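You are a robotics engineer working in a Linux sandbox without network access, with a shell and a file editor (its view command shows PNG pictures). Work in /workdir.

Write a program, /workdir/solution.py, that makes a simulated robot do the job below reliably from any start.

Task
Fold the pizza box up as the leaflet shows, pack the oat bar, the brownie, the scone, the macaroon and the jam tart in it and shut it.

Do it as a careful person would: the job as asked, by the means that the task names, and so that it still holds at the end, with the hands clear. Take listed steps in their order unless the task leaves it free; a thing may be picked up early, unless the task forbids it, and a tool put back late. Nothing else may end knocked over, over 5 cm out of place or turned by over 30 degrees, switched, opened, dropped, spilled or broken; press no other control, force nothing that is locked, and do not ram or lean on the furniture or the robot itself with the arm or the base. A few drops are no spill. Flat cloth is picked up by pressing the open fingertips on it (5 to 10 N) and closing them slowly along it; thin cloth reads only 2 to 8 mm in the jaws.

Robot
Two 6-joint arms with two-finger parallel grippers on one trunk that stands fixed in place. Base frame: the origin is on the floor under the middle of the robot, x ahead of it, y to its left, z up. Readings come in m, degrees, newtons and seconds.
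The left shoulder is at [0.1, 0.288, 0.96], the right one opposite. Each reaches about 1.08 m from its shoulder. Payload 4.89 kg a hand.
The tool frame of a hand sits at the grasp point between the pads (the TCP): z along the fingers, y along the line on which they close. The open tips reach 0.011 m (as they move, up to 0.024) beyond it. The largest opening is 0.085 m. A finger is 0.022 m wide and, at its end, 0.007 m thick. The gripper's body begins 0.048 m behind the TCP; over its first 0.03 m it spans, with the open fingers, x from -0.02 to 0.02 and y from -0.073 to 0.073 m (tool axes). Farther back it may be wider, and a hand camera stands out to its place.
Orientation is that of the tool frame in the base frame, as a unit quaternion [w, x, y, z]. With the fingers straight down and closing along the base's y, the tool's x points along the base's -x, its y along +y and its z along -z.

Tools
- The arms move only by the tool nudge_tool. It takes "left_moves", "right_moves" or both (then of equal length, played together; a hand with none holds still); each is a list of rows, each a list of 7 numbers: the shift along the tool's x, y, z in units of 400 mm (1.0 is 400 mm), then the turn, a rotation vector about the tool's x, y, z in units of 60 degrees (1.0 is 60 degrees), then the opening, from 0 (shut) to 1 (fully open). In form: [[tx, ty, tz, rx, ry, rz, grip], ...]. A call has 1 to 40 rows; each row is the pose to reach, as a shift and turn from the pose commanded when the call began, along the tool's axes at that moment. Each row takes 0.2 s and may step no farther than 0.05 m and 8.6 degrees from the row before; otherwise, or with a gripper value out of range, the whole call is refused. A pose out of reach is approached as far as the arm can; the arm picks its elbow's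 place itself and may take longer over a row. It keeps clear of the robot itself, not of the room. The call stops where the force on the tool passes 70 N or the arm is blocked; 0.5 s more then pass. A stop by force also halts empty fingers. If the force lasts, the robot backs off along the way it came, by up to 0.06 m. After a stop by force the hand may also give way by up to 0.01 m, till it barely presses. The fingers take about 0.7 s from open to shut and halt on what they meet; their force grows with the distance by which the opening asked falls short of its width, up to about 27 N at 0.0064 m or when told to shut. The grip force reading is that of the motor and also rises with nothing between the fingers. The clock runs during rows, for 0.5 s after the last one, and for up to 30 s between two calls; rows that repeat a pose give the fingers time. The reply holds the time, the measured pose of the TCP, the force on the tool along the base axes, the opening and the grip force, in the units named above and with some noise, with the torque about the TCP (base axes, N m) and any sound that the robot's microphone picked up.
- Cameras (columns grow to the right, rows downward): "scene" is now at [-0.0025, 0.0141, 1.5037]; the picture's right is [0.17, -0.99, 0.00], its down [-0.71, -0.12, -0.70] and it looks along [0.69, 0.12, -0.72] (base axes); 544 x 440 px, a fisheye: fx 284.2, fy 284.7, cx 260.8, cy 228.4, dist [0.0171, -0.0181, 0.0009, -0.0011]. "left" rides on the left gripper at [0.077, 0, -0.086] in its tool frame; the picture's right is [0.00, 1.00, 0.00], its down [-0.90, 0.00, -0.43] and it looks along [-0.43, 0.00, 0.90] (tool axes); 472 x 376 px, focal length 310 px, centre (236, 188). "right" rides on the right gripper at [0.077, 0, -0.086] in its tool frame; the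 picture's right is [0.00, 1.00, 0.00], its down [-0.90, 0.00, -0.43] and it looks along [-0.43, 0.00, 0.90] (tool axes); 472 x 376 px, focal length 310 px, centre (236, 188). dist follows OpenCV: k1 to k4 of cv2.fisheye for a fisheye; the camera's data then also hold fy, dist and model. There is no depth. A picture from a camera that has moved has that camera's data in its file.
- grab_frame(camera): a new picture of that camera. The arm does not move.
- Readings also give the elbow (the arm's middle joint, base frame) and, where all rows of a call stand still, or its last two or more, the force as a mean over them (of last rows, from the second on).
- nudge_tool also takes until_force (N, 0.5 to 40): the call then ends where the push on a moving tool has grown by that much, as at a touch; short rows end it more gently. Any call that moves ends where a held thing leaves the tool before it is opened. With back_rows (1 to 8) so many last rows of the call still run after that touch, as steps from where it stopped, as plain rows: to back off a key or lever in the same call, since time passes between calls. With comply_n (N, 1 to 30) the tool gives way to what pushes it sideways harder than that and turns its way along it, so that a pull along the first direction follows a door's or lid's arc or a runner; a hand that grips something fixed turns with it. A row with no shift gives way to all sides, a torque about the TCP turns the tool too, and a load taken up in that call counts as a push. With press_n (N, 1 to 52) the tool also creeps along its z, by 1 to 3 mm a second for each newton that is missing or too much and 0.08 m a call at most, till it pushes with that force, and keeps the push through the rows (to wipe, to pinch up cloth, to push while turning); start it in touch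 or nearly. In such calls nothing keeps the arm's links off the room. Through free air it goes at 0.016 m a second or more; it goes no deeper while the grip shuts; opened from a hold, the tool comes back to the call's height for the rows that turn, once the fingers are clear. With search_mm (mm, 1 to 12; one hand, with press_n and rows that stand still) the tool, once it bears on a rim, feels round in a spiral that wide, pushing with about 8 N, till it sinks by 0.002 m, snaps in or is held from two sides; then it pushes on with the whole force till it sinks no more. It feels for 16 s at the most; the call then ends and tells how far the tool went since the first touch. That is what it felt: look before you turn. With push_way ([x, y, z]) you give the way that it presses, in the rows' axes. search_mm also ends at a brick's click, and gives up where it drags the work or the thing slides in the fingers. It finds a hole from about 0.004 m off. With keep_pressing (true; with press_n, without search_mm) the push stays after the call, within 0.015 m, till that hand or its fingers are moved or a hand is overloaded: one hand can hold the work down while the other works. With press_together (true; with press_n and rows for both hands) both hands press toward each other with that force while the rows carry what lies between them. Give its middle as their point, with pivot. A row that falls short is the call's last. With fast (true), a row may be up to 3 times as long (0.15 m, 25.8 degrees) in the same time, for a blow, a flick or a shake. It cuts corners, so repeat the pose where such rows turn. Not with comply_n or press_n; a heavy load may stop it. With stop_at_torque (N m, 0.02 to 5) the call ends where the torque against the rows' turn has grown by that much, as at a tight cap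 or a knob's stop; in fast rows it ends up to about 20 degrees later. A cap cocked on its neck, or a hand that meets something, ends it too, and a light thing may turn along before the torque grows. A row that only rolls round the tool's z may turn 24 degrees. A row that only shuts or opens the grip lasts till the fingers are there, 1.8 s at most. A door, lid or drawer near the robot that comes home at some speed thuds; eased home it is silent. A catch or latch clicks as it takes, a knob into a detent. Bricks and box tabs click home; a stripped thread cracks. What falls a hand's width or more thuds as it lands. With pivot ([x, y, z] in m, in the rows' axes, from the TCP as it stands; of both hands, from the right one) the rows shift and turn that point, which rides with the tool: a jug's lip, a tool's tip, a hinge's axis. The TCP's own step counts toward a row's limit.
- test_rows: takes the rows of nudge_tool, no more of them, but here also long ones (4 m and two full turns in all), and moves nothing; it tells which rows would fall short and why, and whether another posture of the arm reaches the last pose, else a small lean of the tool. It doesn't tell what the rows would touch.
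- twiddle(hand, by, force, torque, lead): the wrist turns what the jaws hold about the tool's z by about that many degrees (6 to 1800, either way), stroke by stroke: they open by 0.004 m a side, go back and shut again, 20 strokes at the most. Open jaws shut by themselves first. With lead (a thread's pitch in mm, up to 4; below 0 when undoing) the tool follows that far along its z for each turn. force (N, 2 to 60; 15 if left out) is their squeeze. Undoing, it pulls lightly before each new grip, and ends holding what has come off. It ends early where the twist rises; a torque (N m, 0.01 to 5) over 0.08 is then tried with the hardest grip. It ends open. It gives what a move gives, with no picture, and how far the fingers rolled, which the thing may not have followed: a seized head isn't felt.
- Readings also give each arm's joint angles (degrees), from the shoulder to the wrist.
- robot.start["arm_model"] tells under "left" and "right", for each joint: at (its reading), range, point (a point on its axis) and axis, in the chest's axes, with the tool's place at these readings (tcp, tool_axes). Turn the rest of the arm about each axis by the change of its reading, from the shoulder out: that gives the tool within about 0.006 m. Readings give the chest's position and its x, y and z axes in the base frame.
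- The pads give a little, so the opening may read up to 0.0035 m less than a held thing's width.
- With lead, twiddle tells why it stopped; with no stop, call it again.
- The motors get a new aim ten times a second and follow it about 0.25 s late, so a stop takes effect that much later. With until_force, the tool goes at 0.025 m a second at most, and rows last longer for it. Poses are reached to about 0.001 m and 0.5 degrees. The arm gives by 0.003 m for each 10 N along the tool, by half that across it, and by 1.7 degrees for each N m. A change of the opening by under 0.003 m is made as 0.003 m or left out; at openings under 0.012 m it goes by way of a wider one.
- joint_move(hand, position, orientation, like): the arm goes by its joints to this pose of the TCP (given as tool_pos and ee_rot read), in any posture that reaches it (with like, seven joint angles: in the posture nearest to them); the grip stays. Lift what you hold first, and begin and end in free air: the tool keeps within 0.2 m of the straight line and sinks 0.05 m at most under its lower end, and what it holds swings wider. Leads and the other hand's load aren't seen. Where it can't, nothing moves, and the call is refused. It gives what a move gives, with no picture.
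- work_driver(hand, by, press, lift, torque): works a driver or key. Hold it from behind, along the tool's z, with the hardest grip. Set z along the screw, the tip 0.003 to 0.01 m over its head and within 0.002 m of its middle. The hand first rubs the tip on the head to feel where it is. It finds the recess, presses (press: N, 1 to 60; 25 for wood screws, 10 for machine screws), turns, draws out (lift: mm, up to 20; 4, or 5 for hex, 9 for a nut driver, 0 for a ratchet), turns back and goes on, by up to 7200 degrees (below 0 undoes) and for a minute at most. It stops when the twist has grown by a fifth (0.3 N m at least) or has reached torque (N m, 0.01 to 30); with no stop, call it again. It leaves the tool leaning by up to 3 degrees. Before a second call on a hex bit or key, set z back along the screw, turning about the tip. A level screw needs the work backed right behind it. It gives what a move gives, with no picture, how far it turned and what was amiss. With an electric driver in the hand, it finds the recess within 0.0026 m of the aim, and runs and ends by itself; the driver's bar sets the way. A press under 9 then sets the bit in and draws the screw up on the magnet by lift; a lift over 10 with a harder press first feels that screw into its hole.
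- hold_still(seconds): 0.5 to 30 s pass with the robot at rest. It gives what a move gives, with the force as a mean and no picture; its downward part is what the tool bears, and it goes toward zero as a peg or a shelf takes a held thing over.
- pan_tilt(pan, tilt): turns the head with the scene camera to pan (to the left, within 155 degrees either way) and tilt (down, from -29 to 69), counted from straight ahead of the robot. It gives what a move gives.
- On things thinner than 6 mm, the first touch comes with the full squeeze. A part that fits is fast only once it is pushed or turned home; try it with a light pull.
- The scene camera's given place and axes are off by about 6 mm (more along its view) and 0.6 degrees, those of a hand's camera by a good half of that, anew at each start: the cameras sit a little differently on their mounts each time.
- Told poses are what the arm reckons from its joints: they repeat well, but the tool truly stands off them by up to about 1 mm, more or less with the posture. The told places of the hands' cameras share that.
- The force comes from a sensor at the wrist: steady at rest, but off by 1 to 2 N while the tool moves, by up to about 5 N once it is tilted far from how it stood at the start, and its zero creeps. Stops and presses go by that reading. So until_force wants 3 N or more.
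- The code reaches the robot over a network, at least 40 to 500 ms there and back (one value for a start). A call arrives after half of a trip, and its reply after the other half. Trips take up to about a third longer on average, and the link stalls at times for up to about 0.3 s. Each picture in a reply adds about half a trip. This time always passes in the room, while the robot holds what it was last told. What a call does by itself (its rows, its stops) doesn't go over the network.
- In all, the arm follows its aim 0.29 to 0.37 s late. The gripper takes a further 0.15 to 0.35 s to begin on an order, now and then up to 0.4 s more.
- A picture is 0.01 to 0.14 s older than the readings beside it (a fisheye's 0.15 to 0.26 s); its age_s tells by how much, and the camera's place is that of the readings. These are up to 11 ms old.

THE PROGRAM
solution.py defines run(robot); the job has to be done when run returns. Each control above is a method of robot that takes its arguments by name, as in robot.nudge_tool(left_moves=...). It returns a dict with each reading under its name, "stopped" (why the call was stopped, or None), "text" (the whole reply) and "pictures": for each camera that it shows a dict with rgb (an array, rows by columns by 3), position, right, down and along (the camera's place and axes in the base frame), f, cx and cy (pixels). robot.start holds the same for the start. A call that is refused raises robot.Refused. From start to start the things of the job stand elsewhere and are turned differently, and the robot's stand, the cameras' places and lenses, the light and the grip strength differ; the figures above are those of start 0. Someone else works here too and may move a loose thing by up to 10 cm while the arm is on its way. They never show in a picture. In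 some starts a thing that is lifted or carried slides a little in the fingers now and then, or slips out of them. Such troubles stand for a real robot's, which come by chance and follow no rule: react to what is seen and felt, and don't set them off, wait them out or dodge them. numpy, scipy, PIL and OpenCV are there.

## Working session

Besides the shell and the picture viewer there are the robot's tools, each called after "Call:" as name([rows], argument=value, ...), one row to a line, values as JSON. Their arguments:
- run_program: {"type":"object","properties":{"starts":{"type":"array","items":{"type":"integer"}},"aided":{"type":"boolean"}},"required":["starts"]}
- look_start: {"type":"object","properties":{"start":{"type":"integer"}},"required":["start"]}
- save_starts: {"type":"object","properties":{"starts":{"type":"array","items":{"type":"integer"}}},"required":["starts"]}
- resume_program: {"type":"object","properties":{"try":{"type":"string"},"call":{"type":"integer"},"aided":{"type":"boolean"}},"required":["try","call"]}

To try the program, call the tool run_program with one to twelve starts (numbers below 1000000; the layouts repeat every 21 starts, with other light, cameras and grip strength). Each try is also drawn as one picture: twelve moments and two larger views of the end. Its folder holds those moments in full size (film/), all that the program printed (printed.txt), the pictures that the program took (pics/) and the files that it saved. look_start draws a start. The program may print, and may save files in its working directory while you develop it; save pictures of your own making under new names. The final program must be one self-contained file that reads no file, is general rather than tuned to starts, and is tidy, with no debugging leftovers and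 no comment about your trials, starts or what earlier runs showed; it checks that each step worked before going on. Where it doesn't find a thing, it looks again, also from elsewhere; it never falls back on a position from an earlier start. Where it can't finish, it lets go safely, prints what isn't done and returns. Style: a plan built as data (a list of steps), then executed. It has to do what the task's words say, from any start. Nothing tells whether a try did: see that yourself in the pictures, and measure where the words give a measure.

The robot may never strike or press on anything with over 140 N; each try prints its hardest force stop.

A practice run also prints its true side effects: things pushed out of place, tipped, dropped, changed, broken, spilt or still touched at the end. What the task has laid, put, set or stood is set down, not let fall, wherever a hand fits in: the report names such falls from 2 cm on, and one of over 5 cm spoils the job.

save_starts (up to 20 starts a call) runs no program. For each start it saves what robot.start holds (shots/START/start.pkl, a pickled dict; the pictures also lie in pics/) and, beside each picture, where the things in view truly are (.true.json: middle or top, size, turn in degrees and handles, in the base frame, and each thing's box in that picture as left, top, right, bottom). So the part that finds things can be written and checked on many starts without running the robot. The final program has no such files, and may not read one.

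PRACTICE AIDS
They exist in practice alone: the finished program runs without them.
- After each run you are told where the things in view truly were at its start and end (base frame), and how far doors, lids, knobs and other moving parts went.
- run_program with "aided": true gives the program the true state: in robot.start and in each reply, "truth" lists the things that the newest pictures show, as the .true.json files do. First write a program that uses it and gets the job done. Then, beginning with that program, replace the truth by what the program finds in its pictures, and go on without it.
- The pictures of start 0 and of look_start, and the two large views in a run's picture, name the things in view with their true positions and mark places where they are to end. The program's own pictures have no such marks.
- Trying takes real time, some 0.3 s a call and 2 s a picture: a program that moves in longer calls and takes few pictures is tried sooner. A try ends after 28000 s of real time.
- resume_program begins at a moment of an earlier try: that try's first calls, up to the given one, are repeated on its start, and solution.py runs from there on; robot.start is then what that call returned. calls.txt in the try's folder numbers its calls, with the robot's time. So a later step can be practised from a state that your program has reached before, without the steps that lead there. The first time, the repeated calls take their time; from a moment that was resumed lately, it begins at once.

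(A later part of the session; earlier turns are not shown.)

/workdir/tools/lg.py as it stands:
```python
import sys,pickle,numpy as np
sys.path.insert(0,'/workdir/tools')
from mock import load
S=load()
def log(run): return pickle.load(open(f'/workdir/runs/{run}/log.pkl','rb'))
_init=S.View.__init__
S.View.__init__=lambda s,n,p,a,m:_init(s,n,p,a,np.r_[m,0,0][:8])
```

Call:
run_program(starts=[212,213,214,220,222,223,224,225,226,227,228,229], aided=true)

```text
start 212: the program ran to its end; ended at 1594 s after 734 calls; force stops 0; side effects: none; picture: runs/054_start212/film.png
truly, at the start (base frame, m): pizza box middle [0.767, 0.078, 0.741], turned 171.0 degrees; oat bar middle [0.858, 0.36, 0.76], turned -158.0 degrees; pizza box inside top [0.767, 0.076, 0.743], turned 171.0 degrees; brownie middle [0.948, 0.404, 0.762], turned 122.0 degrees; scone middle [0.787, 0.417, 0.763], turned 136.0 degrees; macaroon middle [0.865, 0.459, 0.763], turned 26.0 degrees; jam tart middle [0.945, 0.496, 0.76], turned 26.0 degrees; pizza box right back ear middle [0.633, -0.023, 0.741], turned to 0.0 degrees (shut 90.0, open 0.0); pizza box right side middle [0.652, 0.096, 0.741], turned to 0.0 degrees (shut 90.0, open 0.0); pizza box right lid wing middle [0.624, -0.144, 0.741], turned to 0.0 degrees (shut 90.0, open 0.0); pizza box back wall middle [0.748, -0.042, 0.741], turned to -0.0 degrees (shut 90.0, open 0.0); pizza box lid middle [0.73, -0.157, 0.741], turned to 0.0 degrees (shut 90.0, open 0.0); pizza box right front ear middle [0.671, 0.217, 0.741], turned to -0.0 degrees (shut 90.0, open 0.0); pizza box front wall middle [0.786, 0.198, 0.741], turned to -0.0 degrees (shut 90.0, open 0.0); pizza box lid flap middle [0.712, -0.268, 0.741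], turned to 0.0 degrees (shut 90.0, open 0.0); pizza box left back ear middle [0.863, -0.06, 0.741], turned to 0.0 degrees (shut 90.0, open 0.0)
truly, at the end (base frame, m): pizza box middle [0.74, 0.141, 0.741], turned 179.0 degrees; pizza box wall top middle [0.741, 0.235, 0.792], turned to 78.6 degrees (shut 90.0, open 0.0); pizza box right side middle [0.648, 0.143, 0.767], turned to 89.6 degrees (shut 90.0, open 0.0); pizza box right lid wing middle [0.653, 0.138, 0.77], turned to 89.6 degrees (shut 90.0, open 0.0); pizza box front wall middle [0.741, 0.238, 0.767], turned to 89.6 degrees (shut 90.0, open 0.0); pizza box inner wall middle [0.741, 0.231, 0.768], turned to 100.5 degrees (shut 90.0, open 0.0); pizza box lid flap middle [0.741, 0.227, 0.767], turned to 86.2 degrees (shut 90.0, open 0.0)
truly, parts that move: pizza box right back ear turns from 90 (shut) to 0 (open) degrees: 0 at the start, -5.9 to 152.1 on the way, 89.4 at the end; pizza box right side turns from 90 (shut) to 0 (open) degrees: 0 at the start, 0 to 137.4 on the way, 89.6 at the end; pizza box right lid wing turns from 90 (shut) to 0 (open) degrees: 0 at the start, -1.3 to 152.2 on the way, 89.6 at the end; pizza box back wall turns from 90 (shut) to 0 (open) degrees: -0 at the start, -0 to 90.5 on the way, 87.5 at the end; pizza box lid turns from 90 (shut) to 0 (open) degrees: 0 at the start, -1 to 94.5 on the way, 93.6 at the end; pizza box right front ear turns from 90 (shut) to 0 (open) degrees: -0 at the start, -5.9 to 146.6 on the way, 89.6 at the end; pizza box front wall turns from 90 (shut) to 0 (open) degrees: -0 at the start, -0.2 to 93 on the way, 89.6 at the end; pizza box lid flap turns from 90 (shut) to 0 (open) degrees: 0 at the start, 0 to 121.6 on the way, 86.2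 at the end
pack the macaroon: the macaroon is not between the fingers
shut the lid: the lid did not stay shut
The box is folded, packed and shut.

start 213: the program ran to its end; ended at 1700 s after 647 calls; force stops 0; side effects: brownie was let fall 4 cm into its place; picture: runs/054_start213/film.png
truly, at the start (base frame, m): pizza box middle [0.628, -0.379, 0.741], turned 150.0 degrees; oat bar middle [0.933, -0.173, 0.76], turned -137.0 degrees; pizza box inside top [0.627, -0.38, 0.743], turned 150.0 degrees; brownie middle [1.001, -0.1, 0.762], turned 143.0 degrees; scone middle [0.847, -0.145, 0.763], turned 157.0 degrees; macaroon middle [0.904, -0.078, 0.763], turned 47.0 degrees; jam tart middle [0.965, -0.015, 0.76], turned 47.0 degrees; pizza box right side middle [0.527, -0.321, 0.741], turned to 0.0 degrees (shut 90.0, open 0.0); pizza box right back ear middle [0.466, -0.426, 0.741], turned to 0.0 degrees (shut 90.0, open 0.0); pizza box back wall middle [0.567, -0.484, 0.741], turned to -0.0 degrees (shut 90.0, open 0.0); pizza box right front ear middle [0.588, -0.215, 0.741], turned to -0.0 degrees (shut 90.0, open 0.0); pizza box front wall middle [0.689, -0.273, 0.741], turned to -0.0 degrees (shut 90.0, open 0.0); pizza box wall top middle [0.703, -0.249, 0.741], turned to -0.0 degrees (shut 90.0, open 0.0); pizza box left side middle [0.729, -0.437, 0.741], turned to 0.0 degrees (shut 90.0, open 0.0); pizza box inner wall middle [0.717, -0.225, 0.741], turned to 0.0 degrees (shut 90.0, open 0.0); pizza box right lid wing middle [0.415, -0.535, 0.741], turned to 0.0 degrees (shut 90.0, open 0.0)
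truly, at the end (base frame, m): jam tart middle [0.965, -0.015, 0.76], turned 47.0 degrees; serving board middle [0.937, -0.108, 0.745], turned 137.0 degrees
truly, parts that move: pizza box right side turns from 90 (shut) to 0 (open) degrees: 0 at the start, 0 to 136.2 on the way, 89 at the end; pizza box right back ear turns from 90 (shut) to 0 (open) degrees: 0 at the start, -3.5 to 152.7 on the way, 90.5 at the end; pizza box back wall turns from 90 (shut) to 0 (open) degrees: -0 at the start, -0.3 to 38.1 on the way, 37.1 at the end; pizza box right front ear turns from 90 (shut) to 0 (open) degrees: -0 at the start, -3.5 to 146.9 on the way, 89.6 at the end; pizza box front wall turns from 90 (shut) to 0 (open) degrees: -0 at the start, -0.1 to 94.1 on the way, 89.4 at the end; pizza box wall top turns from 90 (shut) to 0 (open) degrees: -0 at the start, -0 to 91 on the way, 85 at the end; pizza box left side turns from 90 (shut) to 0 (open) degrees: 0 at the start, 0 to 137 on the way, 89 at the end; pizza box inner wall turns from 90 (shut) to 0 (open) degrees: 0 at the start, 0 to 123 on the way, 94.1 at the end
raise the lid: the right hand was stopped: out of reach
pack the brownie: something is in the way of the brownie
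pack the jam tart: the fingers have no room to take the jam tart to a free place
pack the jam tart: the fingers have no room to take the jam tart to a free place
pack the jam tart: the fingers have no room to take the jam tart to a free place
pack the jam tart: the fingers have no room to take the jam tart to a free place
pack the jam tart: the fingers have no room to take the jam tart to a free place
Not done: pack the jam tart; see that all five are in the box; shut the lid; take the hands away

start 214: the program ran to its end; ended at 1612 s after 682 calls; force stops 0; side effects: none; picture: runs/054_start214/film.png
truly, at the start (base frame, m): pizza box middle [0.792, 0.005, 0.741], turned 173.0 degrees; oat bar middle [0.842, 0.467, 0.76], turned 79.0 degrees; pizza box inside top [0.792, 0.003, 0.743], turned 173.0 degrees; brownie middle [0.829, 0.368, 0.762], turned -1.0 degrees; scone middle [0.929, 0.494, 0.763], turned 13.0 degrees; macaroon middle [0.921, 0.406, 0.763], turned -97.0 degrees; jam tart middle [0.908, 0.319, 0.76], turned -97.0 degrees; pizza box right side middle [0.677, 0.018, 0.741], turned to 0.0 degrees (shut 90.0, open 0.0); pizza box right back ear middle [0.663, -0.102, 0.741], turned to 0.0 degrees (shut 90.0, open 0.0); pizza box right front ear middle [0.691, 0.14, 0.741], turned to -0.0 degrees (shut 90.0, open 0.0); pizza box right lid wing middle [0.658, -0.223, 0.741], turned to 0.0 degrees (shut 90.0, open 0.0); pizza box back wall middle [0.778, -0.116, 0.741], turned to -0.0 degrees (shut 90.0, open 0.0); pizza box front wall middle [0.807, 0.126, 0.741], turned to -0.0 degrees (shut 90.0, open 0.0); pizza box wall top middle [0.81, 0.154, 0.741], turned to -0.0 degrees (shut 90.0, open 0.0); pizza box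 lid middle [0.765, -0.232, 0.741], turned to 0.0 degrees (shut 90.0, open 0.0); pizza box inner wall middle [0.813, 0.182, 0.741], turned to 0.0 degrees (shut 90.0, open 0.0)
truly, at the end (base frame, m): pizza box right front ear middle [0.678, 0.235, 0.767], turned to 89.6 degrees (shut 90.0, open 0.0); pizza box right side middle [0.646, 0.142, 0.767], turned to 89.6 degrees (shut 90.0, open 0.0); pizza box right lid wing middle [0.651, 0.138, 0.768], turned to 91.1 degrees (shut 90.0, open 0.0); pizza box wall top middle [0.74, 0.234, 0.792], turned to 88.4 degrees (shut 90.0, open 0.0); pizza box front wall middle [0.74, 0.237, 0.767], turned to 89.4 degrees (shut 90.0, open 0.0); pizza box inner wall middle [0.74, 0.23, 0.767], turned to 90.7 degrees (shut 90.0, open 0.0); pizza box lid flap middle [0.74, 0.225, 0.764], turned to 85.3 degrees (shut 90.0, open 0.0); pizza box lid middle [0.737, 0.133, 0.788], turned to 94.5 degrees (shut 90.0, open 0.0)
truly, parts that move: pizza box right side turns from 90 (shut) to 0 (open) degrees: 0 at the start, 0 to 136.4 on the way, 89.6 at the end; pizza box right back ear turns from 90 (shut) to 0 (open) degrees: 0 at the start, -3.9 to 152.7 on the way, 89.3 at the end; pizza box right front ear turns from 90 (shut) to 0 (open) degrees: -0 at the start, -3.9 to 147.2 on the way, 89.6 at the end; pizza box right lid wing turns from 90 (shut) to 0 (open) degrees: 0 at the start, -1.3 to 154.9 on the way, 91.1 at the end; pizza box back wall turns from 90 (shut) to 0 (open) degrees: -0 at the start, -0.2 to 90.5 on the way, 87.6 at the end; pizza box front wall turns from 90 (shut) to 0 (open) degrees: -0 at the start, -0.2 to 93.3 on the way, 89.4 at the end; pizza box wall top turns from 90 (shut) to 0 (open) degrees: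 -0 at the start, -0 to 93.6 on the way, 88.4 at the end; pizza box lid turns from 90 (shut) to 0 (open) degrees: 0 at the start, -1.1 to 94.5 on the way, 94.5 at the end
shut the lid: the lid did not stay shut
The box is folded, packed and shut.

start 220: the program ran to its end; ended at 1455 s after 677 calls; force stops 0; side effects: none; picture: runs/054_start220/film.png
truly, at the start (base frame, m): pizza box middle [0.763, 0.003, 0.741], turned -180.0 degrees; oat bar middle [0.866, 0.435, 0.76], turned -18.0 degrees; pizza box inside top [0.763, 0.001, 0.743], turned -180.0 degrees; brownie middle [0.769, 0.458, 0.762], turned -98.0 degrees; scone middle [0.883, 0.345, 0.763], turned -84.0 degrees; macaroon middle [0.797, 0.363, 0.763], turned 166.0 degrees; jam tart middle [0.712, 0.386, 0.76], turned 166.0 degrees; pizza box right back ear middle [0.648, -0.119, 0.741], turned to 0.0 degrees (shut 90.0, open 0.0); pizza box right side middle [0.647, 0.002, 0.741], turned to 0.0 degrees (shut 90.0, open 0.0); pizza box right lid wing middle [0.658, -0.24, 0.741], turned to 0.0 degrees (shut 90.0, open 0.0); pizza box back wall middle [0.764, -0.119, 0.741], turned to -0.0 degrees (shut 90.0, open 0.0); pizza box right front ear middle [0.646, 0.124, 0.741], turned to -0.0 degrees (shut 90.0, open 0.0); serving board middle [0.807, 0.406, 0.745], turned -104.0 degrees; pizza box lid middle [0.765, -0.236, 0.741], turned to 0.0 degrees (shut 90.0, open 0.0); pizza box front wall middle [0.763, 0.124, 0.741], turned to -0.0 degrees (shut 90.0, open 0.0)
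truly, at the end (base frame, m): pizza box middle [0.687, 0.134, 0.741], turned 179.0 degrees; pizza box wall top middle [0.688, 0.228, 0.792], turned to 86.8 degrees (shut 90.0, open 0.0); pizza box front wall middle [0.688, 0.231, 0.767], turned to 89.4 degrees (shut 90.0, open 0.0); pizza box inner wall middle [0.688, 0.224, 0.767], turned to 92.3 degrees (shut 90.0, open 0.0); pizza box lid flap middle [0.687, 0.219, 0.764], turned to 85.3 degrees (shut 90.0, open 0.0); pizza box right side middle [0.595, 0.135, 0.767], turned to 89.6 degrees (shut 90.0, open 0.0); pizza box right lid wing middle [0.6, 0.131, 0.768], turned to 92.6 degrees (shut 90.0, open 0.0)
truly, parts that move: pizza box right back ear turns from 90 (shut) to 0 (open) degrees: 0 at the start, -4.5 to 153.1 on the way, 89.6 at the end; pizza box right side turns from 90 (shut) to 0 (open) degrees: 0 at the start, 0 to 136.7 on the way, 89.6 at the end; pizza box right lid wing turns from 90 (shut) to 0 (open) degrees: 0 at the start, -1.6 to 156.6 on the way, 92.6 at the end; pizza box back wall turns from 90 (shut) to 0 (open) degrees: -0 at the start, -0 to 90.5 on the way, 87.6 at the end; pizza box right front ear turns from 90 (shut) to 0 (open) degrees: -0 at the start, -4.5 to 146.8 on the way, 89.6 at the end; pizza box lid turns from 90 (shut) to 0 (open) degrees: 0 at the start, -1.1 to 94.5 on the way, 94.5 at the end; pizza box front wall turns from 90 (shut) to 0 (open) degrees: -0 at the start, -0.2 to 93.2 on the way, 89.4 at the end; pizza box left back ear turns from 90 (shut) to 0 (open) degrees: 0 at the start, -4.4 to 150.8 on the way, 89.4 at the end
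shut the lid: the lid did not stay shut
The box is folded, packed and shut.

start 222: the program ran to its end; ended at 1606 s after 624 calls; force stops 0; side effects: none; picture: runs/054_start222/film.png
truly, at the start (base frame, m): pizza box middle [0.725, 0.065, 0.741], turned -165.0 degrees; oat bar middle [0.728, 0.333, 0.76], turned -164.0 degrees; pizza box inside top [0.726, 0.064, 0.743], turned -165.0 degrees; brownie middle [0.822, 0.366, 0.762], turned 116.0 degrees; scone middle [0.665, 0.398, 0.763], turned 130.0 degrees; macaroon middle [0.746, 0.43, 0.763], turned 20.0 degrees; jam tart middle [0.83, 0.458, 0.76], turned 20.0 degrees; pizza box right side middle [0.613, 0.035, 0.741], turned to 0.0 degrees (shut 90.0, open 0.0); pizza box right back ear middle [0.644, -0.082, 0.741], turned to 0.0 degrees (shut 90.0, open 0.0); pizza box right front ear middle [0.581, 0.154, 0.741], turned to -0.0 degrees (shut 90.0, open 0.0); pizza box back wall middle [0.757, -0.053, 0.741], turned to -0.0 degrees (shut 90.0, open 0.0); pizza box right lid wing middle [0.684, -0.196, 0.741], turned to 0.0 degrees (shut 90.0, open 0.0); pizza box front wall middle [0.694, 0.183, 0.741], turned to -0.0 degrees (shut 90.0, open 0.0); pizza box wall top middle [0.687, 0.21, 0.741], turned to -0.0 degrees (shut 90.0, open 0.0); pizza box lid middle [0.787, -0.165, 0.741], turned to 0.0 degrees (shut 90.0, open 0.0); pizza box inner wall middle [0.68, 0.237, 0.741], turned to 0.0 degrees (shut 90.0, open 0.0)
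truly, at the end (base frame, m): pizza box wall top middle [0.688, 0.226, 0.792], turned to 87.6 degrees (shut 90.0, open 0.0); pizza box lid flap middle [0.688, 0.217, 0.776], turned to 88.3 degrees (shut 90.0, open 0.0); pizza box front wall middle [0.688, 0.229, 0.767], turned to 89.4 degrees (shut 90.0, open 0.0); pizza box right lid wing middle [0.601, 0.129, 0.774], turned to 92.9 degrees (shut 90.0, open 0.0); pizza box right side middle [0.596, 0.133, 0.767], turned to 89.5 degrees (shut 90.0, open 0.0); serving board middle [0.761, 0.389, 0.745], turned 110.0 degrees
truly, parts that move: pizza box right side turns from 90 (shut) to 0 (open) degrees: 0 at the start, 0 to 136.8 on the way, 89.5 at the end; pizza box right back ear turns from 90 (shut) to 0 (open) degrees: 0 at the start, -4.6 to 152 on the way, 89.4 at the end; pizza box right front ear turns from 90 (shut) to 0 (open) degrees: -0 at the start, -4.6 to 146.7 on the way, 89.6 at the end; pizza box back wall turns from 90 (shut) to 0 (open) degrees: -0 at the start, -0 to 90.5 on the way, 87.4 at the end; pizza box right lid wing turns from 90 (shut) to 0 (open) degrees: 0 at the start, -1.4 to 156 on the way, 92.9 at the end; pizza box front wall turns from 90 (shut) to 0 (open) degrees: -0 at the start, -0.1 to 94.2 on the way, 89.4 at the end; pizza box wall top turns from 90 (shut) to 0 (open) degrees: -0 at the start, -0 to 92.8 on the way, 87.6 at the end; pizza box lid turns from 90 (shut) to 0 (open) degrees: 0 at the start, -1 to 92.1 on the way, 91 at the end
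The box is folded, packed and shut.

start 223: the program ran to its end; ended at 1751 s after 730 calls; force stops 0; side effects: none; picture: runs/054_start223/film.png
truly, at the start (base frame, m): pizza box middle [0.731, 0.084, 0.741], turned 179.0 degrees; oat bar middle [0.824, 0.495, 0.76], turned -34.0 degrees; pizza box inside top [0.731, 0.082, 0.743], turned 179.0 degrees; brownie middle [0.737, 0.544, 0.762], turned -114.0 degrees; scone middle [0.816, 0.404, 0.763], turned -100.0 degrees; macaroon middle [0.738, 0.444, 0.763], turned 150.0 degrees; jam tart middle [0.663, 0.49, 0.76], turned 150.0 degrees; pizza box right side middle [0.615, 0.085, 0.741], turned to 0.0 degrees (shut 90.0, open 0.0); pizza box right back ear middle [0.613, -0.036, 0.741], turned to 0.0 degrees (shut 90.0, open 0.0); pizza box right front ear middle [0.616, 0.208, 0.741], turned to -0.0 degrees (shut 90.0, open 0.0); pizza box right lid wing middle [0.622, -0.157, 0.741], turned to 0.0 degrees (shut 90.0, open 0.0); pizza box back wall middle [0.73, -0.038, 0.741], turned to -0.0 degrees (shut 90.0, open 0.0); serving board middle [0.76, 0.483, 0.745], turned -120.0 degrees; pizza box front wall middle [0.733, 0.205, 0.741], turned to -0.0 degrees (shut 90.0, open 0.0); pizza box lid middle [0.728, -0.155, 0.741], turned to 0.0 degrees (shut 90.0, open 0.0); pizza box wall top middle [0.733, 0.234, 0.741], turned to -0.0 degrees (shut 90.0, open 0.0)
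truly, at the end (base frame, m): pizza box middle [0.687, 0.136, 0.741], turned 179.0 degrees; pizza box right front ear middle [0.626, 0.23, 0.767], turned to 89.6 degrees (shut 90.0, open 0.0); pizza box wall top middle [0.688, 0.229, 0.792], turned to 74.3 degrees (shut 90.0, open 0.0); pizza box lid flap middle [0.688, 0.221, 0.776], turned to 88.3 degrees (shut 90.0, open 0.0); pizza box front wall middle [0.688, 0.232, 0.767], turned to 89.7 degrees (shut 90.0, open 0.0); pizza box inner wall middle [0.688, 0.225, 0.769], turned to 104.6 degrees (shut 90.0, open 0.0); pizza box right lid wing middle [0.6, 0.134, 0.774], turned to 91.3 degrees (shut 90.0, open 0.0); pizza box right side middle [0.595, 0.137, 0.767], turned to 89.6 degrees (shut 90.0, open 0.0); serving board middle [0.76, 0.483, 0.745], turned -120.0 degrees
truly, parts that move: pizza box right side turns from 90 (shut) to 0 (open) degrees: 0 at the start, 0 to 136.8 on the way, 89.6 at the end; pizza box right back ear turns from 90 (shut) to 0 (open) degrees: 0 at the start, -4.7 to 152.1 on the way, 89.4 at the end; pizza box right front ear turns from 90 (shut) to 0 (open) degrees: -0 at the start, -4.7 to 147.4 on the way, 89.6 at the end; pizza box right lid wing turns from 90 (shut) to 0 (open) degrees: 0 at the start, -1.7 to 153.8 on the way, 91.3 at the end; pizza box back wall turns from 90 (shut) to 0 (open) degrees: -0 at the start, -0 to 90.5 on the way, 87.4 at the end; pizza box front wall turns from 90 (shut) to 0 (open) degrees: -0 at the start, -0.2 to 93 on the way, 89.7 at the end; pizza box lid turns from 90 (shut) to 0 (open) degrees: 0 at the start, -1.8 to 94.5 on the way, 91.1 at the end; pizza box wall top turns from 90 (shut) to 0 (open) degrees: -0 at the start, -0.1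 to 80.3 on the way, 74.3 at the end
pack the brownie: the brownie is not between the fingers
shut the lid: the lid did not stay shut
The box is folded, packed and shut.

start 224: the program ran to its end; ended at 2038 s after 809 calls; force stops 0; side effects: none; picture: runs/054_start224/film.png
truly, at the start (base frame, m): pizza box middle [0.574, -0.533, 0.741], turned 137.0 degrees; oat bar middle [0.806, -0.198, 0.76], turned 67.0 degrees; pizza box inside top [0.573, -0.534, 0.743], turned 137.0 degrees; brownie middle [0.774, -0.293, 0.762], turned -13.0 degrees; scone middle [0.897, -0.19, 0.763], turned 1.0 degrees; macaroon middle [0.871, -0.274, 0.763], turned -109.0 degrees; jam tart middle [0.841, -0.356, 0.76], turned -109.0 degrees; leaflet middle [0.69, -0.7, 0.888], turned -135.0 degrees; pizza box back wall middle [0.491, -0.622, 0.741], turned to -0.0 degrees (shut 90.0, open 0.0); pizza box right back ear middle [0.407, -0.542, 0.741], turned to 0.0 degrees (shut 90.0, open 0.0); pizza box lid middle [0.411, -0.707, 0.741], turned to 0.0 degrees (shut 90.0, open 0.0); pizza box right lid wing middle [0.331, -0.636, 0.741], turned to 0.0 degrees (shut 90.0, open 0.0); pizza box left back ear middle [0.576, -0.701, 0.741], turned to 0.0 degrees (shut 90.0, open 0.0); pizza box right side middle [0.489, -0.453, 0.741], turned to 0.0 degrees (shut 90.0, open 0.0); pizza box left lid wing middle [0.487, -0.782, 0.741], turned to 0.0 degrees (shut 90.0, open 0.0); pizza box left side middle [0.66, -0.613, 0.741], turned to 0.0 degrees (shut 90.0, open 0.0)
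truly, at the end (base frame, m): brownie middle [0.4, -0.666, 0.755], turned 152.0 degrees; serving board middle [0.844, -0.224, 0.745], turned -28.0 degrees; leaflet middle [0.691, -0.701, 0.888], turned -135.0 degrees; pizza box left side middle [0.452, -0.677, 0.767], turned to 88.8 degrees (shut 90.0, open 0.0)
truly, parts that move: pizza box back wall turns from 90 (shut) to 0 (open) degrees: -0 at the start, -18 to 90.5 on the way, 41.8 at the end; pizza box right back ear turns from 90 (shut) to 0 (open) degrees: 0 at the start, -6.4 to 151.5 on the way, 88.1 at the end; pizza box lid turns from 90 (shut) to 0 (open) degrees: 0 at the start, -44.2 to 81.8 on the way, 34.2 at the end; pizza box right lid wing turns from 90 (shut) to 0 (open) degrees: 0 at the start, -1.1 to 151.8 on the way, 89.3 at the end; pizza box left back ear turns from 90 (shut) to 0 (open) degrees: 0 at the start, -4.7 to 152.5 on the way, 88.8 at the end; pizza box right side turns from 90 (shut) to 0 (open) degrees: 0 at the start, 0 to 137.7 on the way, 88.8 at the end; pizza box left lid wing turns from 90 (shut) to 0 (open) degrees: 0 at the start, 0 to 155.7 on the way, 92.3 at the end; pizza box left side turns from 90 (shut) to 0 (open) degrees: 0 at the start, 0 to 136.8 on the way, 88.8 at the end
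roll the front wall over its ears and lock it: the inner wall did not roll over
shut the lid: the lid did not stay shut
shut the lid: the lid did not stay shut
shut the lid: the carton has been moved
shut the lid: the carton is not seen where it should be
shut the lid: the carton is not seen where it should be
Not done: shut the lid; take the hands away

start 225: the program ran to its end; ended at 1686 s after 700 calls; force stops 0; side effects: none; picture: runs/054_start225/film.png
truly, at the start (base frame, m): pizza box middle [0.763, 0.099, 0.741], turned 179.0 degrees; oat bar middle [0.929, 0.438, 0.76], turned 0.0 degrees; pizza box inside top [0.763, 0.097, 0.743], turned 179.0 degrees; brownie middle [0.83, 0.431, 0.762], turned -80.0 degrees; scone middle [0.973, 0.358, 0.763], turned -66.0 degrees; macaroon middle [0.886, 0.349, 0.763], turned -176.0 degrees; jam tart middle [0.798, 0.345, 0.76], turned -176.0 degrees; pizza box right back ear middle [0.644, -0.02, 0.741], turned to 0.0 degrees (shut 90.0, open 0.0); pizza box right lid wing middle [0.651, -0.14, 0.741], turned to 0.0 degrees (shut 90.0, open 0.0); pizza box right side middle [0.646, 0.102, 0.741], turned to 0.0 degrees (shut 90.0, open 0.0); pizza box back wall middle [0.76, -0.023, 0.741], turned to -0.0 degrees (shut 90.0, open 0.0); pizza box lid middle [0.758, -0.139, 0.741], turned to 0.0 degrees (shut 90.0, open 0.0); pizza box right front ear middle [0.649, 0.224, 0.741], turned to -0.0 degrees (shut 90.0, open 0.0); pizza box inner wall middle [0.767, 0.277, 0.741], turned to 0.0 degrees (shut 90.0, open 0.0); pizza box lid flap middle [0.756, -0.251, 0.741], turned to 0.0 degrees (shut 90.0, open 0.0); pizza box wall top middle [0.766, 0.249, 0.741], turned to -0.0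 degrees (shut 90.0, open 0.0)
truly, at the end (base frame, m): pizza box middle [0.741, 0.135, 0.741], turned 179.0 degrees; pizza box right side middle [0.649, 0.136, 0.767], turned to 89.6 degrees (shut 90.0, open 0.0); pizza box right lid wing middle [0.654, 0.132, 0.768], turned to 90.8 degrees (shut 90.0, open 0.0); pizza box wall top middle [0.742, 0.229, 0.792], turned to 82.3 degrees (shut 90.0, open 0.0); pizza box front wall middle [0.742, 0.232, 0.767], turned to 89.5 degrees (shut 90.0, open 0.0); pizza box inner wall middle [0.742, 0.225, 0.768], turned to 96.8 degrees (shut 90.0, open 0.0); pizza box lid flap middle [0.742, 0.22, 0.764], turned to 85.3 degrees (shut 90.0, open 0.0); pizza box lid middle [0.741, 0.128, 0.788], turned to 94.5 degrees (shut 90.0, open 0.0)
truly, parts that move: pizza box right back ear turns from 90 (shut) to 0 (open) degrees: 0 at the start, -3.5 to 152.8 on the way, 89.6 at the end; pizza box right lid wing turns from 90 (shut) to 0 (open) degrees: 0 at the start, -1.3 to 154.8 on the way, 90.8 at the end; pizza box right side turns from 90 (shut) to 0 (open) degrees: 0 at the start, 0 to 136.2 on the way, 89.6 at the end; pizza box back wall turns from 90 (shut) to 0 (open) degrees: -0 at the start, -0 to 90.5 on the way, 87.6 at the end; pizza box lid turns from 90 (shut) to 0 (open) degrees: 0 at the start, -1.1 to 94.5 on the way, 94.5 at the end; pizza box right front ear turns from 90 (shut) to 0 (open) degrees: -0 at the start, -3.5 to 146.7 on the way, 89.6 at the end; pizza box inner wall turns from 90 (shut) to 0 (open) degrees: 0 at the start, 0 to 123.9 on the way, 96.8 at the end; pizza box lid flap turns from 90 (shut) to 0 (open) degrees: 0 at the start, 0 to 134.6 on the way, 85.3 at the end
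pack the oat bar: the fingers came down on the oat bar
shut the lid: the lid did not stay shut
The box is folded, packed and shut.

start 226: the program ran to its end; ended at 1895 s after 814 calls; force stops 0; side effects: none; picture: runs/054_start226/film.png
truly, at the start (base frame, m): pizza box middle [0.711, -0.38, 0.741], turned 134.0 degrees; oat bar middle [0.955, -0.181, 0.76], turned -125.0 degrees; pizza box inside top [0.709, -0.381, 0.743], turned 134.0 degrees; brownie middle [1.007, -0.096, 0.762], turned 155.0 degrees; scone middle [0.864, -0.171, 0.763], turned 169.0 degrees; macaroon middle [0.908, -0.094, 0.763], turned 59.0 degrees; jam tart middle [0.955, -0.02, 0.76], turned 59.0 degrees; pizza box right back ear middle [0.542, -0.379, 0.741], turned to 0.0 degrees (shut 90.0, open 0.0); pizza box right lid wing middle [0.462, -0.469, 0.741], turned to 0.0 degrees (shut 90.0, open 0.0); pizza box right side middle [0.63, -0.295, 0.741], turned to 0.0 degrees (shut 90.0, open 0.0); pizza box back wall middle [0.622, -0.464, 0.741], turned to -0.0 degrees (shut 90.0, open 0.0); pizza box lid middle [0.538, -0.544, 0.741], turned to 0.0 degrees (shut 90.0, open 0.0); pizza box right front ear middle [0.719, -0.211, 0.741], turned to -0.0 degrees (shut 90.0, open 0.0); pizza box lid flap middle [0.457, -0.621, 0.741], turned to 0.0 degrees (shut 90.0, open 0.0); pizza box left back ear middle [0.703, -0.548, 0.741], turned to 0.0 degrees (shut 90.0, open 0.0); pizza box left lid wing middle [0.609, -0.624, 0.741], turned to 0.0 degrees (shut 90.0, open 0.0)
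truly, at the end (base frame, m): pizza box middle [0.71, -0.261, 0.741], turned 134.0 degrees; scone middle [0.683, -0.227, 0.756], turned 152.0 degrees; pizza box right lid wing middle [0.638, -0.217, 0.784], turned to 106.5 degrees (shut 90.0, open 0.0); pizza box right side middle [0.646, -0.194, 0.767], turned to 88.1 degrees (shut 90.0, open 0.0); pizza box lid middle [0.689, -0.28, 0.802], turned to 106.9 degrees (shut 90.0, open 0.0); pizza box lid flap middle [0.761, -0.212, 0.799], turned to 72.0 degrees (shut 90.0, open 0.0); pizza box right back ear middle [0.602, -0.242, 0.767], turned to 172.0 degrees (shut 90.0, open 0.0); pizza box wall top middle [0.778, -0.196, 0.793], turned to 73.4 degrees (shut 90.0, open 0.0); pizza box inner wall middle [0.775, -0.199, 0.769], turned to 105.4 degrees (shut 90.0, open 0.0); pizza box front wall middle [0.78, -0.194, 0.767], turned to 89.7 degrees (shut 90.0, open 0.0); pizza box back wall middle [0.632, -0.335, 0.764], turned to 63.5 degrees (shut 90.0, open 0.0); pizza box left side middle [0.774, -0.327, 0.767], turned to 88.1 degrees (shut 90.0, open 0.0); serving board middle [0.977, -0.095, 0.745], turned 145.0 degrees; leaflet middle [0.823, -0.568, 0.888], turned -135.0 degrees
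truly, parts that move: pizza box right back ear turns from 90 (shut) to 0 (open) degrees: 0 at the start, -8.1 to 172 on the way, 172 at the end; pizza box right lid wing turns from 90 (shut) to 0 (open) degrees: 0 at the start, -2.6 to 153 on the way, 106.5 at the end; pizza box right side turns from 90 (shut) to 0 (open) degrees: 0 at the start, 0 to 138.5 on the way, 88.1 at the end; pizza box back wall turns from 90 (shut) to 0 (open) degrees: -0 at the start, -0.3 to 90.6 on the way, 63.5 at the end; pizza box lid turns from 90 (shut) to 0 (open) degrees: 0 at the start, -1.2 to 111 on the way, 106.9 at the end; pizza box right front ear turns from 90 (shut) to 0 (open) degrees: -0 at the start, -8.1 to 146.8 on the way, 90.1 at the end; pizza box lid flap turns from 90 (shut) to 0 (open) degrees: 0 at the start, 0 to 121.9 on the way, 72 at the end; pizza box left back ear turns from 90 (shut) to 0 (open) degrees: 0 at the start, -5.1 to 172 on the way, 172 at the end
pack the jam tart: the jam tart is not between the fingers
shut the lid: the lid did not stay shut
shut the lid: the lid catches on something
shut the lid: the lid did not stay shut
shut the lid: the lid did not stay shut
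shut the lid: the lid did not stay shut
Not done: shut the lid; take the hands away

start 227: the program ran to its end; ended at 1590 s after 675 calls; force stops 0; side effects: none; picture: runs/054_start227/film.png
truly, at the start (base frame, m): pizza box middle [0.75, 0.065, 0.741], turned -179.0 degrees; oat bar middle [0.905, 0.374, 0.76], turned -138.0 degrees; pizza box inside top [0.75, 0.064, 0.743], turned -179.0 degrees; brownie middle [0.974, 0.446, 0.762], turned 142.0 degrees; scone middle [0.818, 0.404, 0.763], turned 156.0 degrees; macaroon middle [0.877, 0.469, 0.763], turned 46.0 degrees; jam tart middle [0.939, 0.532, 0.76], turned 46.0 degrees; pizza box right side middle [0.634, 0.063, 0.741], turned to 0.0 degrees (shut 90.0, open 0.0); pizza box right back ear middle [0.636, -0.058, 0.741], turned to 0.0 degrees (shut 90.0, open 0.0); pizza box right front ear middle [0.632, 0.186, 0.741], turned to -0.0 degrees (shut 90.0, open 0.0); pizza box back wall middle [0.752, -0.057, 0.741], turned to -0.0 degrees (shut 90.0, open 0.0); pizza box right lid wing middle [0.648, -0.178, 0.741], turned to 0.0 degrees (shut 90.0, open 0.0); pizza box front wall middle [0.748, 0.187, 0.741], turned to -0.0 degrees (shut 90.0, open 0.0); pizza box wall top middle [0.748, 0.215, 0.741], turned to -0.0 degrees (shut 90.0, open 0.0); pizza box lid middle [0.754, -0.173, 0.741], turned to 0.0 degrees (shut 90.0, open 0.0); pizza box inner wall middle [0.747, 0.243, 0.741], turned to 0.0 degrees (shut 90.0, open 0.0)
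truly, at the end (base frame, m): pizza box middle [0.74, 0.139, 0.741], turned 179.0 degrees; pizza box wall top middle [0.741, 0.233, 0.792], turned to 76.7 degrees (shut 90.0, open 0.0); pizza box right side middle [0.648, 0.141, 0.767], turned to 89.6 degrees (shut 90.0, open 0.0); pizza box right lid wing middle [0.653, 0.137, 0.774], turned to 91.5 degrees (shut 90.0, open 0.0); pizza box lid flap middle [0.741, 0.224, 0.775], turned to 88.1 degrees (shut 90.0, open 0.0); pizza box front wall middle [0.741, 0.236, 0.767], turned to 89.6 degrees (shut 90.0, open 0.0); pizza box inner wall middle [0.741, 0.229, 0.768], turned to 102.3 degrees (shut 90.0, open 0.0)
truly, parts that move: pizza box right side turns from 90 (shut) to 0 (open) degrees: 0 at the start, -0.1 to 136 on the way, 89.6 at the end; pizza box right back ear turns from 90 (shut) to 0 (open) degrees: 0 at the start, -3 to 151.9 on the way, 89.4 at the end; pizza box right front ear turns from 90 (shut) to 0 (open) degrees: -0 at the start, -3.1 to 148 on the way, 90.4 at the end; pizza box back wall turns from 90 (shut) to 0 (open) degrees: -0 at the start, -0 to 90.5 on the way, 87.4 at the end; pizza box right lid wing turns from 90 (shut) to 0 (open) degrees: 0 at the start, -2.2 to 154.4 on the way, 91.5 at the end; pizza box front wall turns from 90 (shut) to 0 (open) degrees: -0 at the start, -0.2 to 93.2 on the way, 89.6 at the end; pizza box wall top turns from 90 (shut) to 0 (open) degrees: -0 at the start, -0 to 83 on the way, 76.7 at the end; pizza box lid turns from 90 (shut) to 0 (open) degrees: 0 at the start, -1.8 to 94.5 on the way, 91.3 at the end
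shut the lid: the lid did not stay shut
The box is folded, packed and shut.

start 228: the program ran to its end; ended at 1596 s after 684 calls; force stops 0; side effects: none; picture: runs/054_start228/film.png
truly, at the start (base frame, m): pizza box middle [0.773, 0.007, 0.741], turned 179.0 degrees; oat bar middle [0.881, 0.526, 0.76], turned 84.0 degrees; pizza box inside top [0.773, 0.005, 0.743], turned 179.0 degrees; brownie middle [0.877, 0.426, 0.762], turned 4.0 degrees; scone middle [0.965, 0.561, 0.763], turned 18.0 degrees; macaroon middle [0.965, 0.473, 0.763], turned -92.0 degrees; jam tart middle [0.96, 0.385, 0.76], turned -92.0 degrees; pizza box right side middle [0.657, 0.01, 0.741], turned to 0.0 degrees (shut 90.0, open 0.0); pizza box right back ear middle [0.654, -0.111, 0.741], turned to 0.0 degrees (shut 90.0, open 0.0); pizza box right front ear middle [0.66, 0.133, 0.741], turned to -0.0 degrees (shut 90.0, open 0.0); pizza box back wall middle [0.77, -0.115, 0.741], turned to -0.0 degrees (shut 90.0, open 0.0); pizza box right lid wing middle [0.66, -0.232, 0.741], turned to 0.0 degrees (shut 90.0, open 0.0); pizza box front wall middle [0.776, 0.129, 0.741], turned to -0.0 degrees (shut 90.0, open 0.0); pizza box wall top middle [0.777, 0.157, 0.741], turned to -0.0 degrees (shut 90.0, open 0.0); pizza box inner wall middle [0.778, 0.185, 0.741], turned to 0.0 degrees (shut 90.0, open 0.0); pizza box lid middle [0.767, -0.231, 0.741], turned to 0.0 degrees (shut 90.0, open 0.0)
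truly, at the end (base frame, m): pizza box wall top middle [0.739, 0.231, 0.792], turned to 88.3 degrees (shut 90.0, open 0.0); pizza box right side middle [0.647, 0.139, 0.767], turned to 89.5 degrees (shut 90.0, open 0.0); pizza box right lid wing middle [0.652, 0.135, 0.774], turned to 91.3 degrees (shut 90.0, open 0.0); pizza box lid flap middle [0.739, 0.223, 0.776], turned to 88.2 degrees (shut 90.0, open 0.0); pizza box front wall middle [0.739, 0.234, 0.767], turned to 89.4 degrees (shut 90.0, open 0.0)
truly, parts that move: pizza box right side turns from 90 (shut) to 0 (open) degrees: 0 at the start, 0 to 137.5 on the way, 89.5 at the end; pizza box right back ear turns from 90 (shut) to 0 (open) degrees: 0 at the start, -6 to 152 on the way, 89.5 at the end; pizza box right front ear turns from 90 (shut) to 0 (open) degrees: -0 at the start, -6 to 147.1 on the way, 89.6 at the end; pizza box back wall turns from 90 (shut) to 0 (open) degrees: -0 at the start, -0.2 to 90.5 on the way, 87.4 at the end; pizza box right lid wing turns from 90 (shut) to 0 (open) degrees: 0 at the start, -1.2 to 153.9 on the way, 91.3 at the end; pizza box front wall turns from 90 (shut) to 0 (open) degrees: -0 at the start, -0.2 to 93 on the way, 89.4 at the end; pizza box wall top turns from 90 (shut) to 0 (open) degrees: -0 at the start, -0 to 94 on the way, 88.3 at the end; pizza box inner wall turns from 90 (shut) to 0 (open) degrees: 0 at the start, 0 to 122.4 on the way, 90.8 at the end
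shut the lid: the lid did not stay shut
The box is folded, packed and shut.

start 229: the program ran to its end; ended at 1486 s after 673 calls; force stops 0; side effects: none; picture: runs/054_start229/film.png
truly, at the start (base frame, m): pizza box middle [0.765, 0.054, 0.741], turned -173.0 degrees; oat bar middle [0.885, 0.515, 0.76], turned 41.0 degrees; pizza box inside top [0.766, 0.052, 0.743], turned -173.0 degrees; brownie middle [0.815, 0.444, 0.762], turned -39.0 degrees; scone middle [0.971, 0.484, 0.763], turned -25.0 degrees; macaroon middle [0.911, 0.419, 0.763], turned -135.0 degrees; jam tart middle [0.848, 0.358, 0.76], turned -135.0 degrees; pizza box right side middle [0.65, 0.04, 0.741], turned to 0.0 degrees (shut 90.0, open 0.0); pizza box right back ear middle [0.664, -0.08, 0.741], turned to 0.0 degrees (shut 90.0, open 0.0); pizza box right front ear middle [0.635, 0.162, 0.741], turned to -0.0 degrees (shut 90.0, open 0.0); pizza box right lid wing middle [0.688, -0.199, 0.741], turned to 0.0 degrees (shut 90.0, open 0.0); pizza box back wall middle [0.78, -0.067, 0.741], turned to -0.0 degrees (shut 90.0, open 0.0); pizza box front wall middle [0.751, 0.175, 0.741], turned to -0.0 degrees (shut 90.0, open 0.0); pizza box lid middle [0.794, -0.183, 0.741], turned to 0.0 degrees (shut 90.0, open 0.0); pizza box wall top middle [0.748, 0.203, 0.741], turned to -0.0 degrees (shut 90.0, open 0.0); pizza box inner wall middle [0.744, 0.231, 0.741], turned to 0.0 degrees (shut 90.0, open 0.0)
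truly, at the end (base frame, m): pizza box wall top middle [0.738, 0.228, 0.792], turned to 75.4 degrees (shut 90.0, open 0.0); pizza box right side middle [0.646, 0.136, 0.767], turned to 89.6 degrees (shut 90.0, open 0.0); pizza box front wall middle [0.738, 0.231, 0.767], turned to 89.6 degrees (shut 90.0, open 0.0); pizza box inner wall middle [0.738, 0.224, 0.769], turned to 103.5 degrees (shut 90.0, open 0.0); pizza box right lid wing middle [0.651, 0.131, 0.768], turned to 91.1 degrees (shut 90.0, open 0.0)
truly, parts that move: pizza box right side turns from 90 (shut) to 0 (open) degrees: 0 at the start, 0 to 135 on the way, 89.6 at the end; pizza box right back ear turns from 90 (shut) to 0 (open) degrees: 0 at the start, -1.4 to 152.9 on the way, 89.4 at the end; pizza box right front ear turns from 90 (shut) to 0 (open) degrees: -0 at the start, -1.4 to 148.1 on the way, 89.6 at the end; pizza box right lid wing turns from 90 (shut) to 0 (open) degrees: 0 at the start, -1.8 to 156 on the way, 91.1 at the end; pizza box back wall turns from 90 (shut) to 0 (open) degrees: -0 at the start, -0.1 to 90.5 on the way, 87.6 at the end; pizza box front wall turns from 90 (shut) to 0 (open) degrees: -0 at the start, -0.2 to 93 on the way, 89.6 at the end; pizza box lid turns from 90 (shut) to 0 (open) degrees: 0 at the start, -1.1 to 94.5 on the way, 94.5 at the end; pizza box wall top turns from 90 (shut) to 0 (open) degrees: -0 at the start, -0 to 81.1 on the way, 75.4 at the end
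shut the lid: the lid did not stay shut
The box is folded, packed and shut.
```

```bash
cd /workdir && for s in 212 222 229; do echo "#### $s $(head -1 runs/054_start$s/trace.txt)"; sed -n '/== shut the lid/,$p' runs/054_start$s/trace.txt | grep -E '^ |^!!|^==' | cut -c1-170; done
```

```text
#### 212 variant 2
== shut the lid
     look 86 left ok moved [-0.1  0. ] err [0.2 0.3] 0.1 {'bw': 35, 'lid': 3}
   # lid (-35, -0.04, 30, 0.04) (0, 24, 0, 1) 56 45 2520
     glance left True 0.0005
   # hood left [ 0.0002  0.0004 -0.0011]
   # swung 146 [ 1.  -0.7  2.2]
     true {'bw': 90, 'lid': 51}
   # swung 163 [1.2 0.2 2.8]
     true {'lid': 70}
     true {'lid': 66, 'flap': 108}
   # tucked [-0.7 -1.7  5.4] [-0.2  1.3 -0.2]
     true {'lid': 72, 'flap': 113}
   # swung 179 [-0.1  0.7  4.2]
     true {'lid': 83, 'flap': 64}
   # home 0.0533 [-1.5 -0.3 11. ]
     true {'lid': 86, 'flap': 45}
     true {'flap': 41}
     true {'bw': 85, 'lid': 70, 'flap': 61, 'nbe': 89}
     true {'lid': 70, 'flap': 64}
     look 102 right ok moved [ 2.3 12.9] err [0.8 1.3] -0.3 {'bw': 84, 'lid': 71}
!! shut the lid: the lid did not stay shut
   # again 0.087 [ 0.    -0.005  0.   ] 0.0
     true {'lid': 51}
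     look 104 left ok moved [0.5 5.3] err [ 0.1 -2.7] -0.2 {'bw': 55, 'lid': 45}
     true {'bw': 50}
     look 105 left ok moved [-0.5  0.3] err [-0. -2.] 0.2 {'bw': 54, 'lid': 47}
   # lid (0, 0, 0, 0.04) (0, 24, 0, 1) 171 81 13851
     true {'fbe': 88}
     glance left True 0.0028
   # hood left [ 0.0007  0.0012 -0.0002]
   # swung 146 [-0.4 -1.3  4.7]
     true {'bw': 83, 'lid': 63, 'nbe': 91, 'fbe': 90}
   # swung 163 [-0.6 -0.2  1.9]
     true {'bw': 86, 'lid': 76, 'fwg': 88}
     true {'lid': 72, 'flap': 106}
   # tucked [-0.4  0.   4.3] [-1.   2.  -0.5]
     true {'bw': 86, 'lid': 80, 'flap': 101, 'nwg': 90}
   # swung 179 [-0.9  0.9  2.5]
     true {'bw': 87, 'lid': 90, 'flap': 89}
   # home 0.05 [-2.9 -0.1 11.8]
     true {'lid': 94, 'flap': 85}
     true {'bw': 90, 'lid': 92, 'flap': 89}
     true {'bw': 88, 'lid': 94, 'flap': 86}
     true {'nbe': 89}
     look 121 left ok moved [1.5 2.8] err [0.2 0.1] 0.2 {'bw': 89, 'lid': 91}
== take the hands away
!! The box is folded, packed and shut.
#### 222 variant 3
== shut the lid
     look 81 left ok moved [-0.1  0.3] err [-0.5  0.8] 0.2 {'bw': 36, 'lid': 2}
   # lid (-35, -0.04, 30, 0.04) (0, 24, 0, 1) 57 65 3705
     glance left True 0.0008
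   # hood left [-0.0002  0.0003 -0.0013]
   # swung 146 [ 0.9 -2.1  3. ]
     true {'bw': 90, 'lid': 53}
   # swung 163 [ 1.5 -1.3  3.6]
     true {'lid': 73}
     true {'flap': 111}
   # tucked [ 0.9 -3.3  4.8] [-0.5  1.1 -1. ]
     true {'lid': 78, 'flap': 106}
   # swung 179 [ 0.7 -0.4  3.5]
     true {'lid': 88, 'flap': 92}
   # home 0.0499 [-0.2 -0.6 11.2]
     true {'lid': 92, 'flap': 88}
     true {'bw': 87, 'lid': 91, 'nbe': 89}
     look 97 right ok moved [1.9 4.3] err [0.7 1. ] 0.1 {'bw': 87, 'lid': 91}
== take the hands away
!! The box is folded, packed and shut.
#### 229 variant 1
== shut the lid
     look 78 left ok moved [-0.4  0.3] err [-0.1 -0.4] -0.0 {'bw': 35, 'lid': 3}
   # lid (-35, -0.04, 30, 0.04) (0, 24, 0, 1) 58 56 3248
     glance left True 0.0006
   # hood left [ 0.0003  0.0005 -0.0002]
   # swung 146 [ 1.3 -0.3  2.1]
     true {'bw': 90, 'lid': 50}
   # swung 163 [0.6 0.5 2.3]
     true {'lid': 70}
     true {'flap': 111}
   # tucked [ 0.4 -1.8  4.1] [-0.3  1.2 -0.5]
     true {'lid': 74}
   # swung 179 [-3.7 -2.1 14. ]
     true {'lid': 77, 'flap': 79}
   # home 0.0559 [-0.7  2.2  8.5]
     true {'lid': 84, 'flap': 56}
     true {'flap': 54}
     true {'bw': 78, 'lid': 58, 'flap': 64, 'nbe': 89}
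     true {'lid': 51}
     look 94 right ok moved [1.7 2.7] err [ 0.7 -3. ] 0.1 {'bw': 56, 'lid': 45}
!! shut the lid: the lid did not stay shut
   # again 0.088 [ 0.    -0.005  0.   ] 0.0
     look 96 left ok moved [0.2 7.3] err [ 0.7 -2.5] -0.3 {'bw': 45, 'lid': 57}
     true {'bw': 50}
     look 97 left ok moved [-0.8 -0.5] err [-0.4 -2.9] 0.3 {'bw': 54, 'lid': 47}
   # lid (0, 0, 0, 0.04) (0, 24, 0, 1) 171 81 13851
     true {'fbe': 88}
     glance left True 0.0017
   # hood left [0.0002 0.001  0.0005]
   # swung 146 [0.5 0.6 0.7]
     true {'bw': 83, 'lid': 64, 'fbe': 89}
   # swung 163 [0.6 1.3 2.1]
     true {'bw': 87, 'lid': 76}
     true {'flap': 110}
   # tucked [ 0.3 -0.3  4.4] [-1.4  0.6 -0.1]
     true {'lid': 81, 'flap': 104}
   # swung 179 [0.4 2.3 3.7]
     true {'lid': 91, 'flap': 88, 'nwg': 92}
   # home 0.0506 [-0.9  1.  10.9]
     true {'bw': 88, 'lid': 94, 'flap': 85, 'nwg': 91, 'fs': 90}
     true {'ns': 90}
     look 113 left ok moved [1.2 1.2] err [ 0.5 -1.6] 0.1 {'bw': 88, 'lid': 91}
== take the hands away
!! The box is folded, packed and shut.
```

```bash
cd /workdir && for s in 212 213 214 220 222 223 224 225 226 227 228 229; do echo "$s $(head -1 runs/054_start$s/trace.txt)"; done; cat tools/t1.py; cat tools/show.py
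```

```text
212 variant 2
213 variant 3
214 variant 0
220 variant 1
222 variant 3
223 variant 3
224 variant 0
225 variant 1
226 variant 2
227 variant 3
228 variant 3
229 variant 1
import sys; sys.path.insert(0,'/workdir/tools')
from lg import *
for run in sys.argv[1:]:
    L=log(run); print('--',run); cur={}
    for k,e in enumerate(L):
        now={S.SHORT[n]:e['truth'][t]['now'] for n,t in S.NAMES.items() if t in e['truth']}
        cur.update(now)
        if e['step'].startswith('shut') and 'lid' in now and 'watch' in e: print(k,e['t'],' '.join(f"{a}{'' if a in now else '?'}={cur.get(a)}" for a in('bw','lid','nwg','fwg','flap','ns','fs','nbe','fbe','wt')))
"""show.py RUN out.png cols scale i j k ... : montage of logged views"""
import sys; sys.path.insert(0,'/workdir/tools')
import pickle,numpy as np
from PIL import Image,ImageDraw
run,out,cols,sc=sys.argv[1:5]; cols=int(cols); sc=float(sc); L=pickle.load(open(f'/workdir/runs/{run}/log.pkl','rb'))
ims=[]
for k in map(int,sys.argv[5:]):
    im=Image.fromarray(np.asarray(L[k]['picture']['rgb'],np.uint8)); im=im.resize((int(im.width*sc),int(im.height*sc)),Image.LANCZOS)
    ImageDraw.Draw(im).text((3,3),f"{k} {L[k]['camera']} t{L[k]['t']}",fill=(255,255,0)); ims.append(im)
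w=max(i.width for i in ims);h=max(i.height for i in ims); W=Image.new('RGB',(w*cols,h*((len(ims)+cols-1)//cols)))
for k,im in enumerate(ims): W.paste(im,(w*(k%cols),h*(k//cols)))
W.save(out)
```

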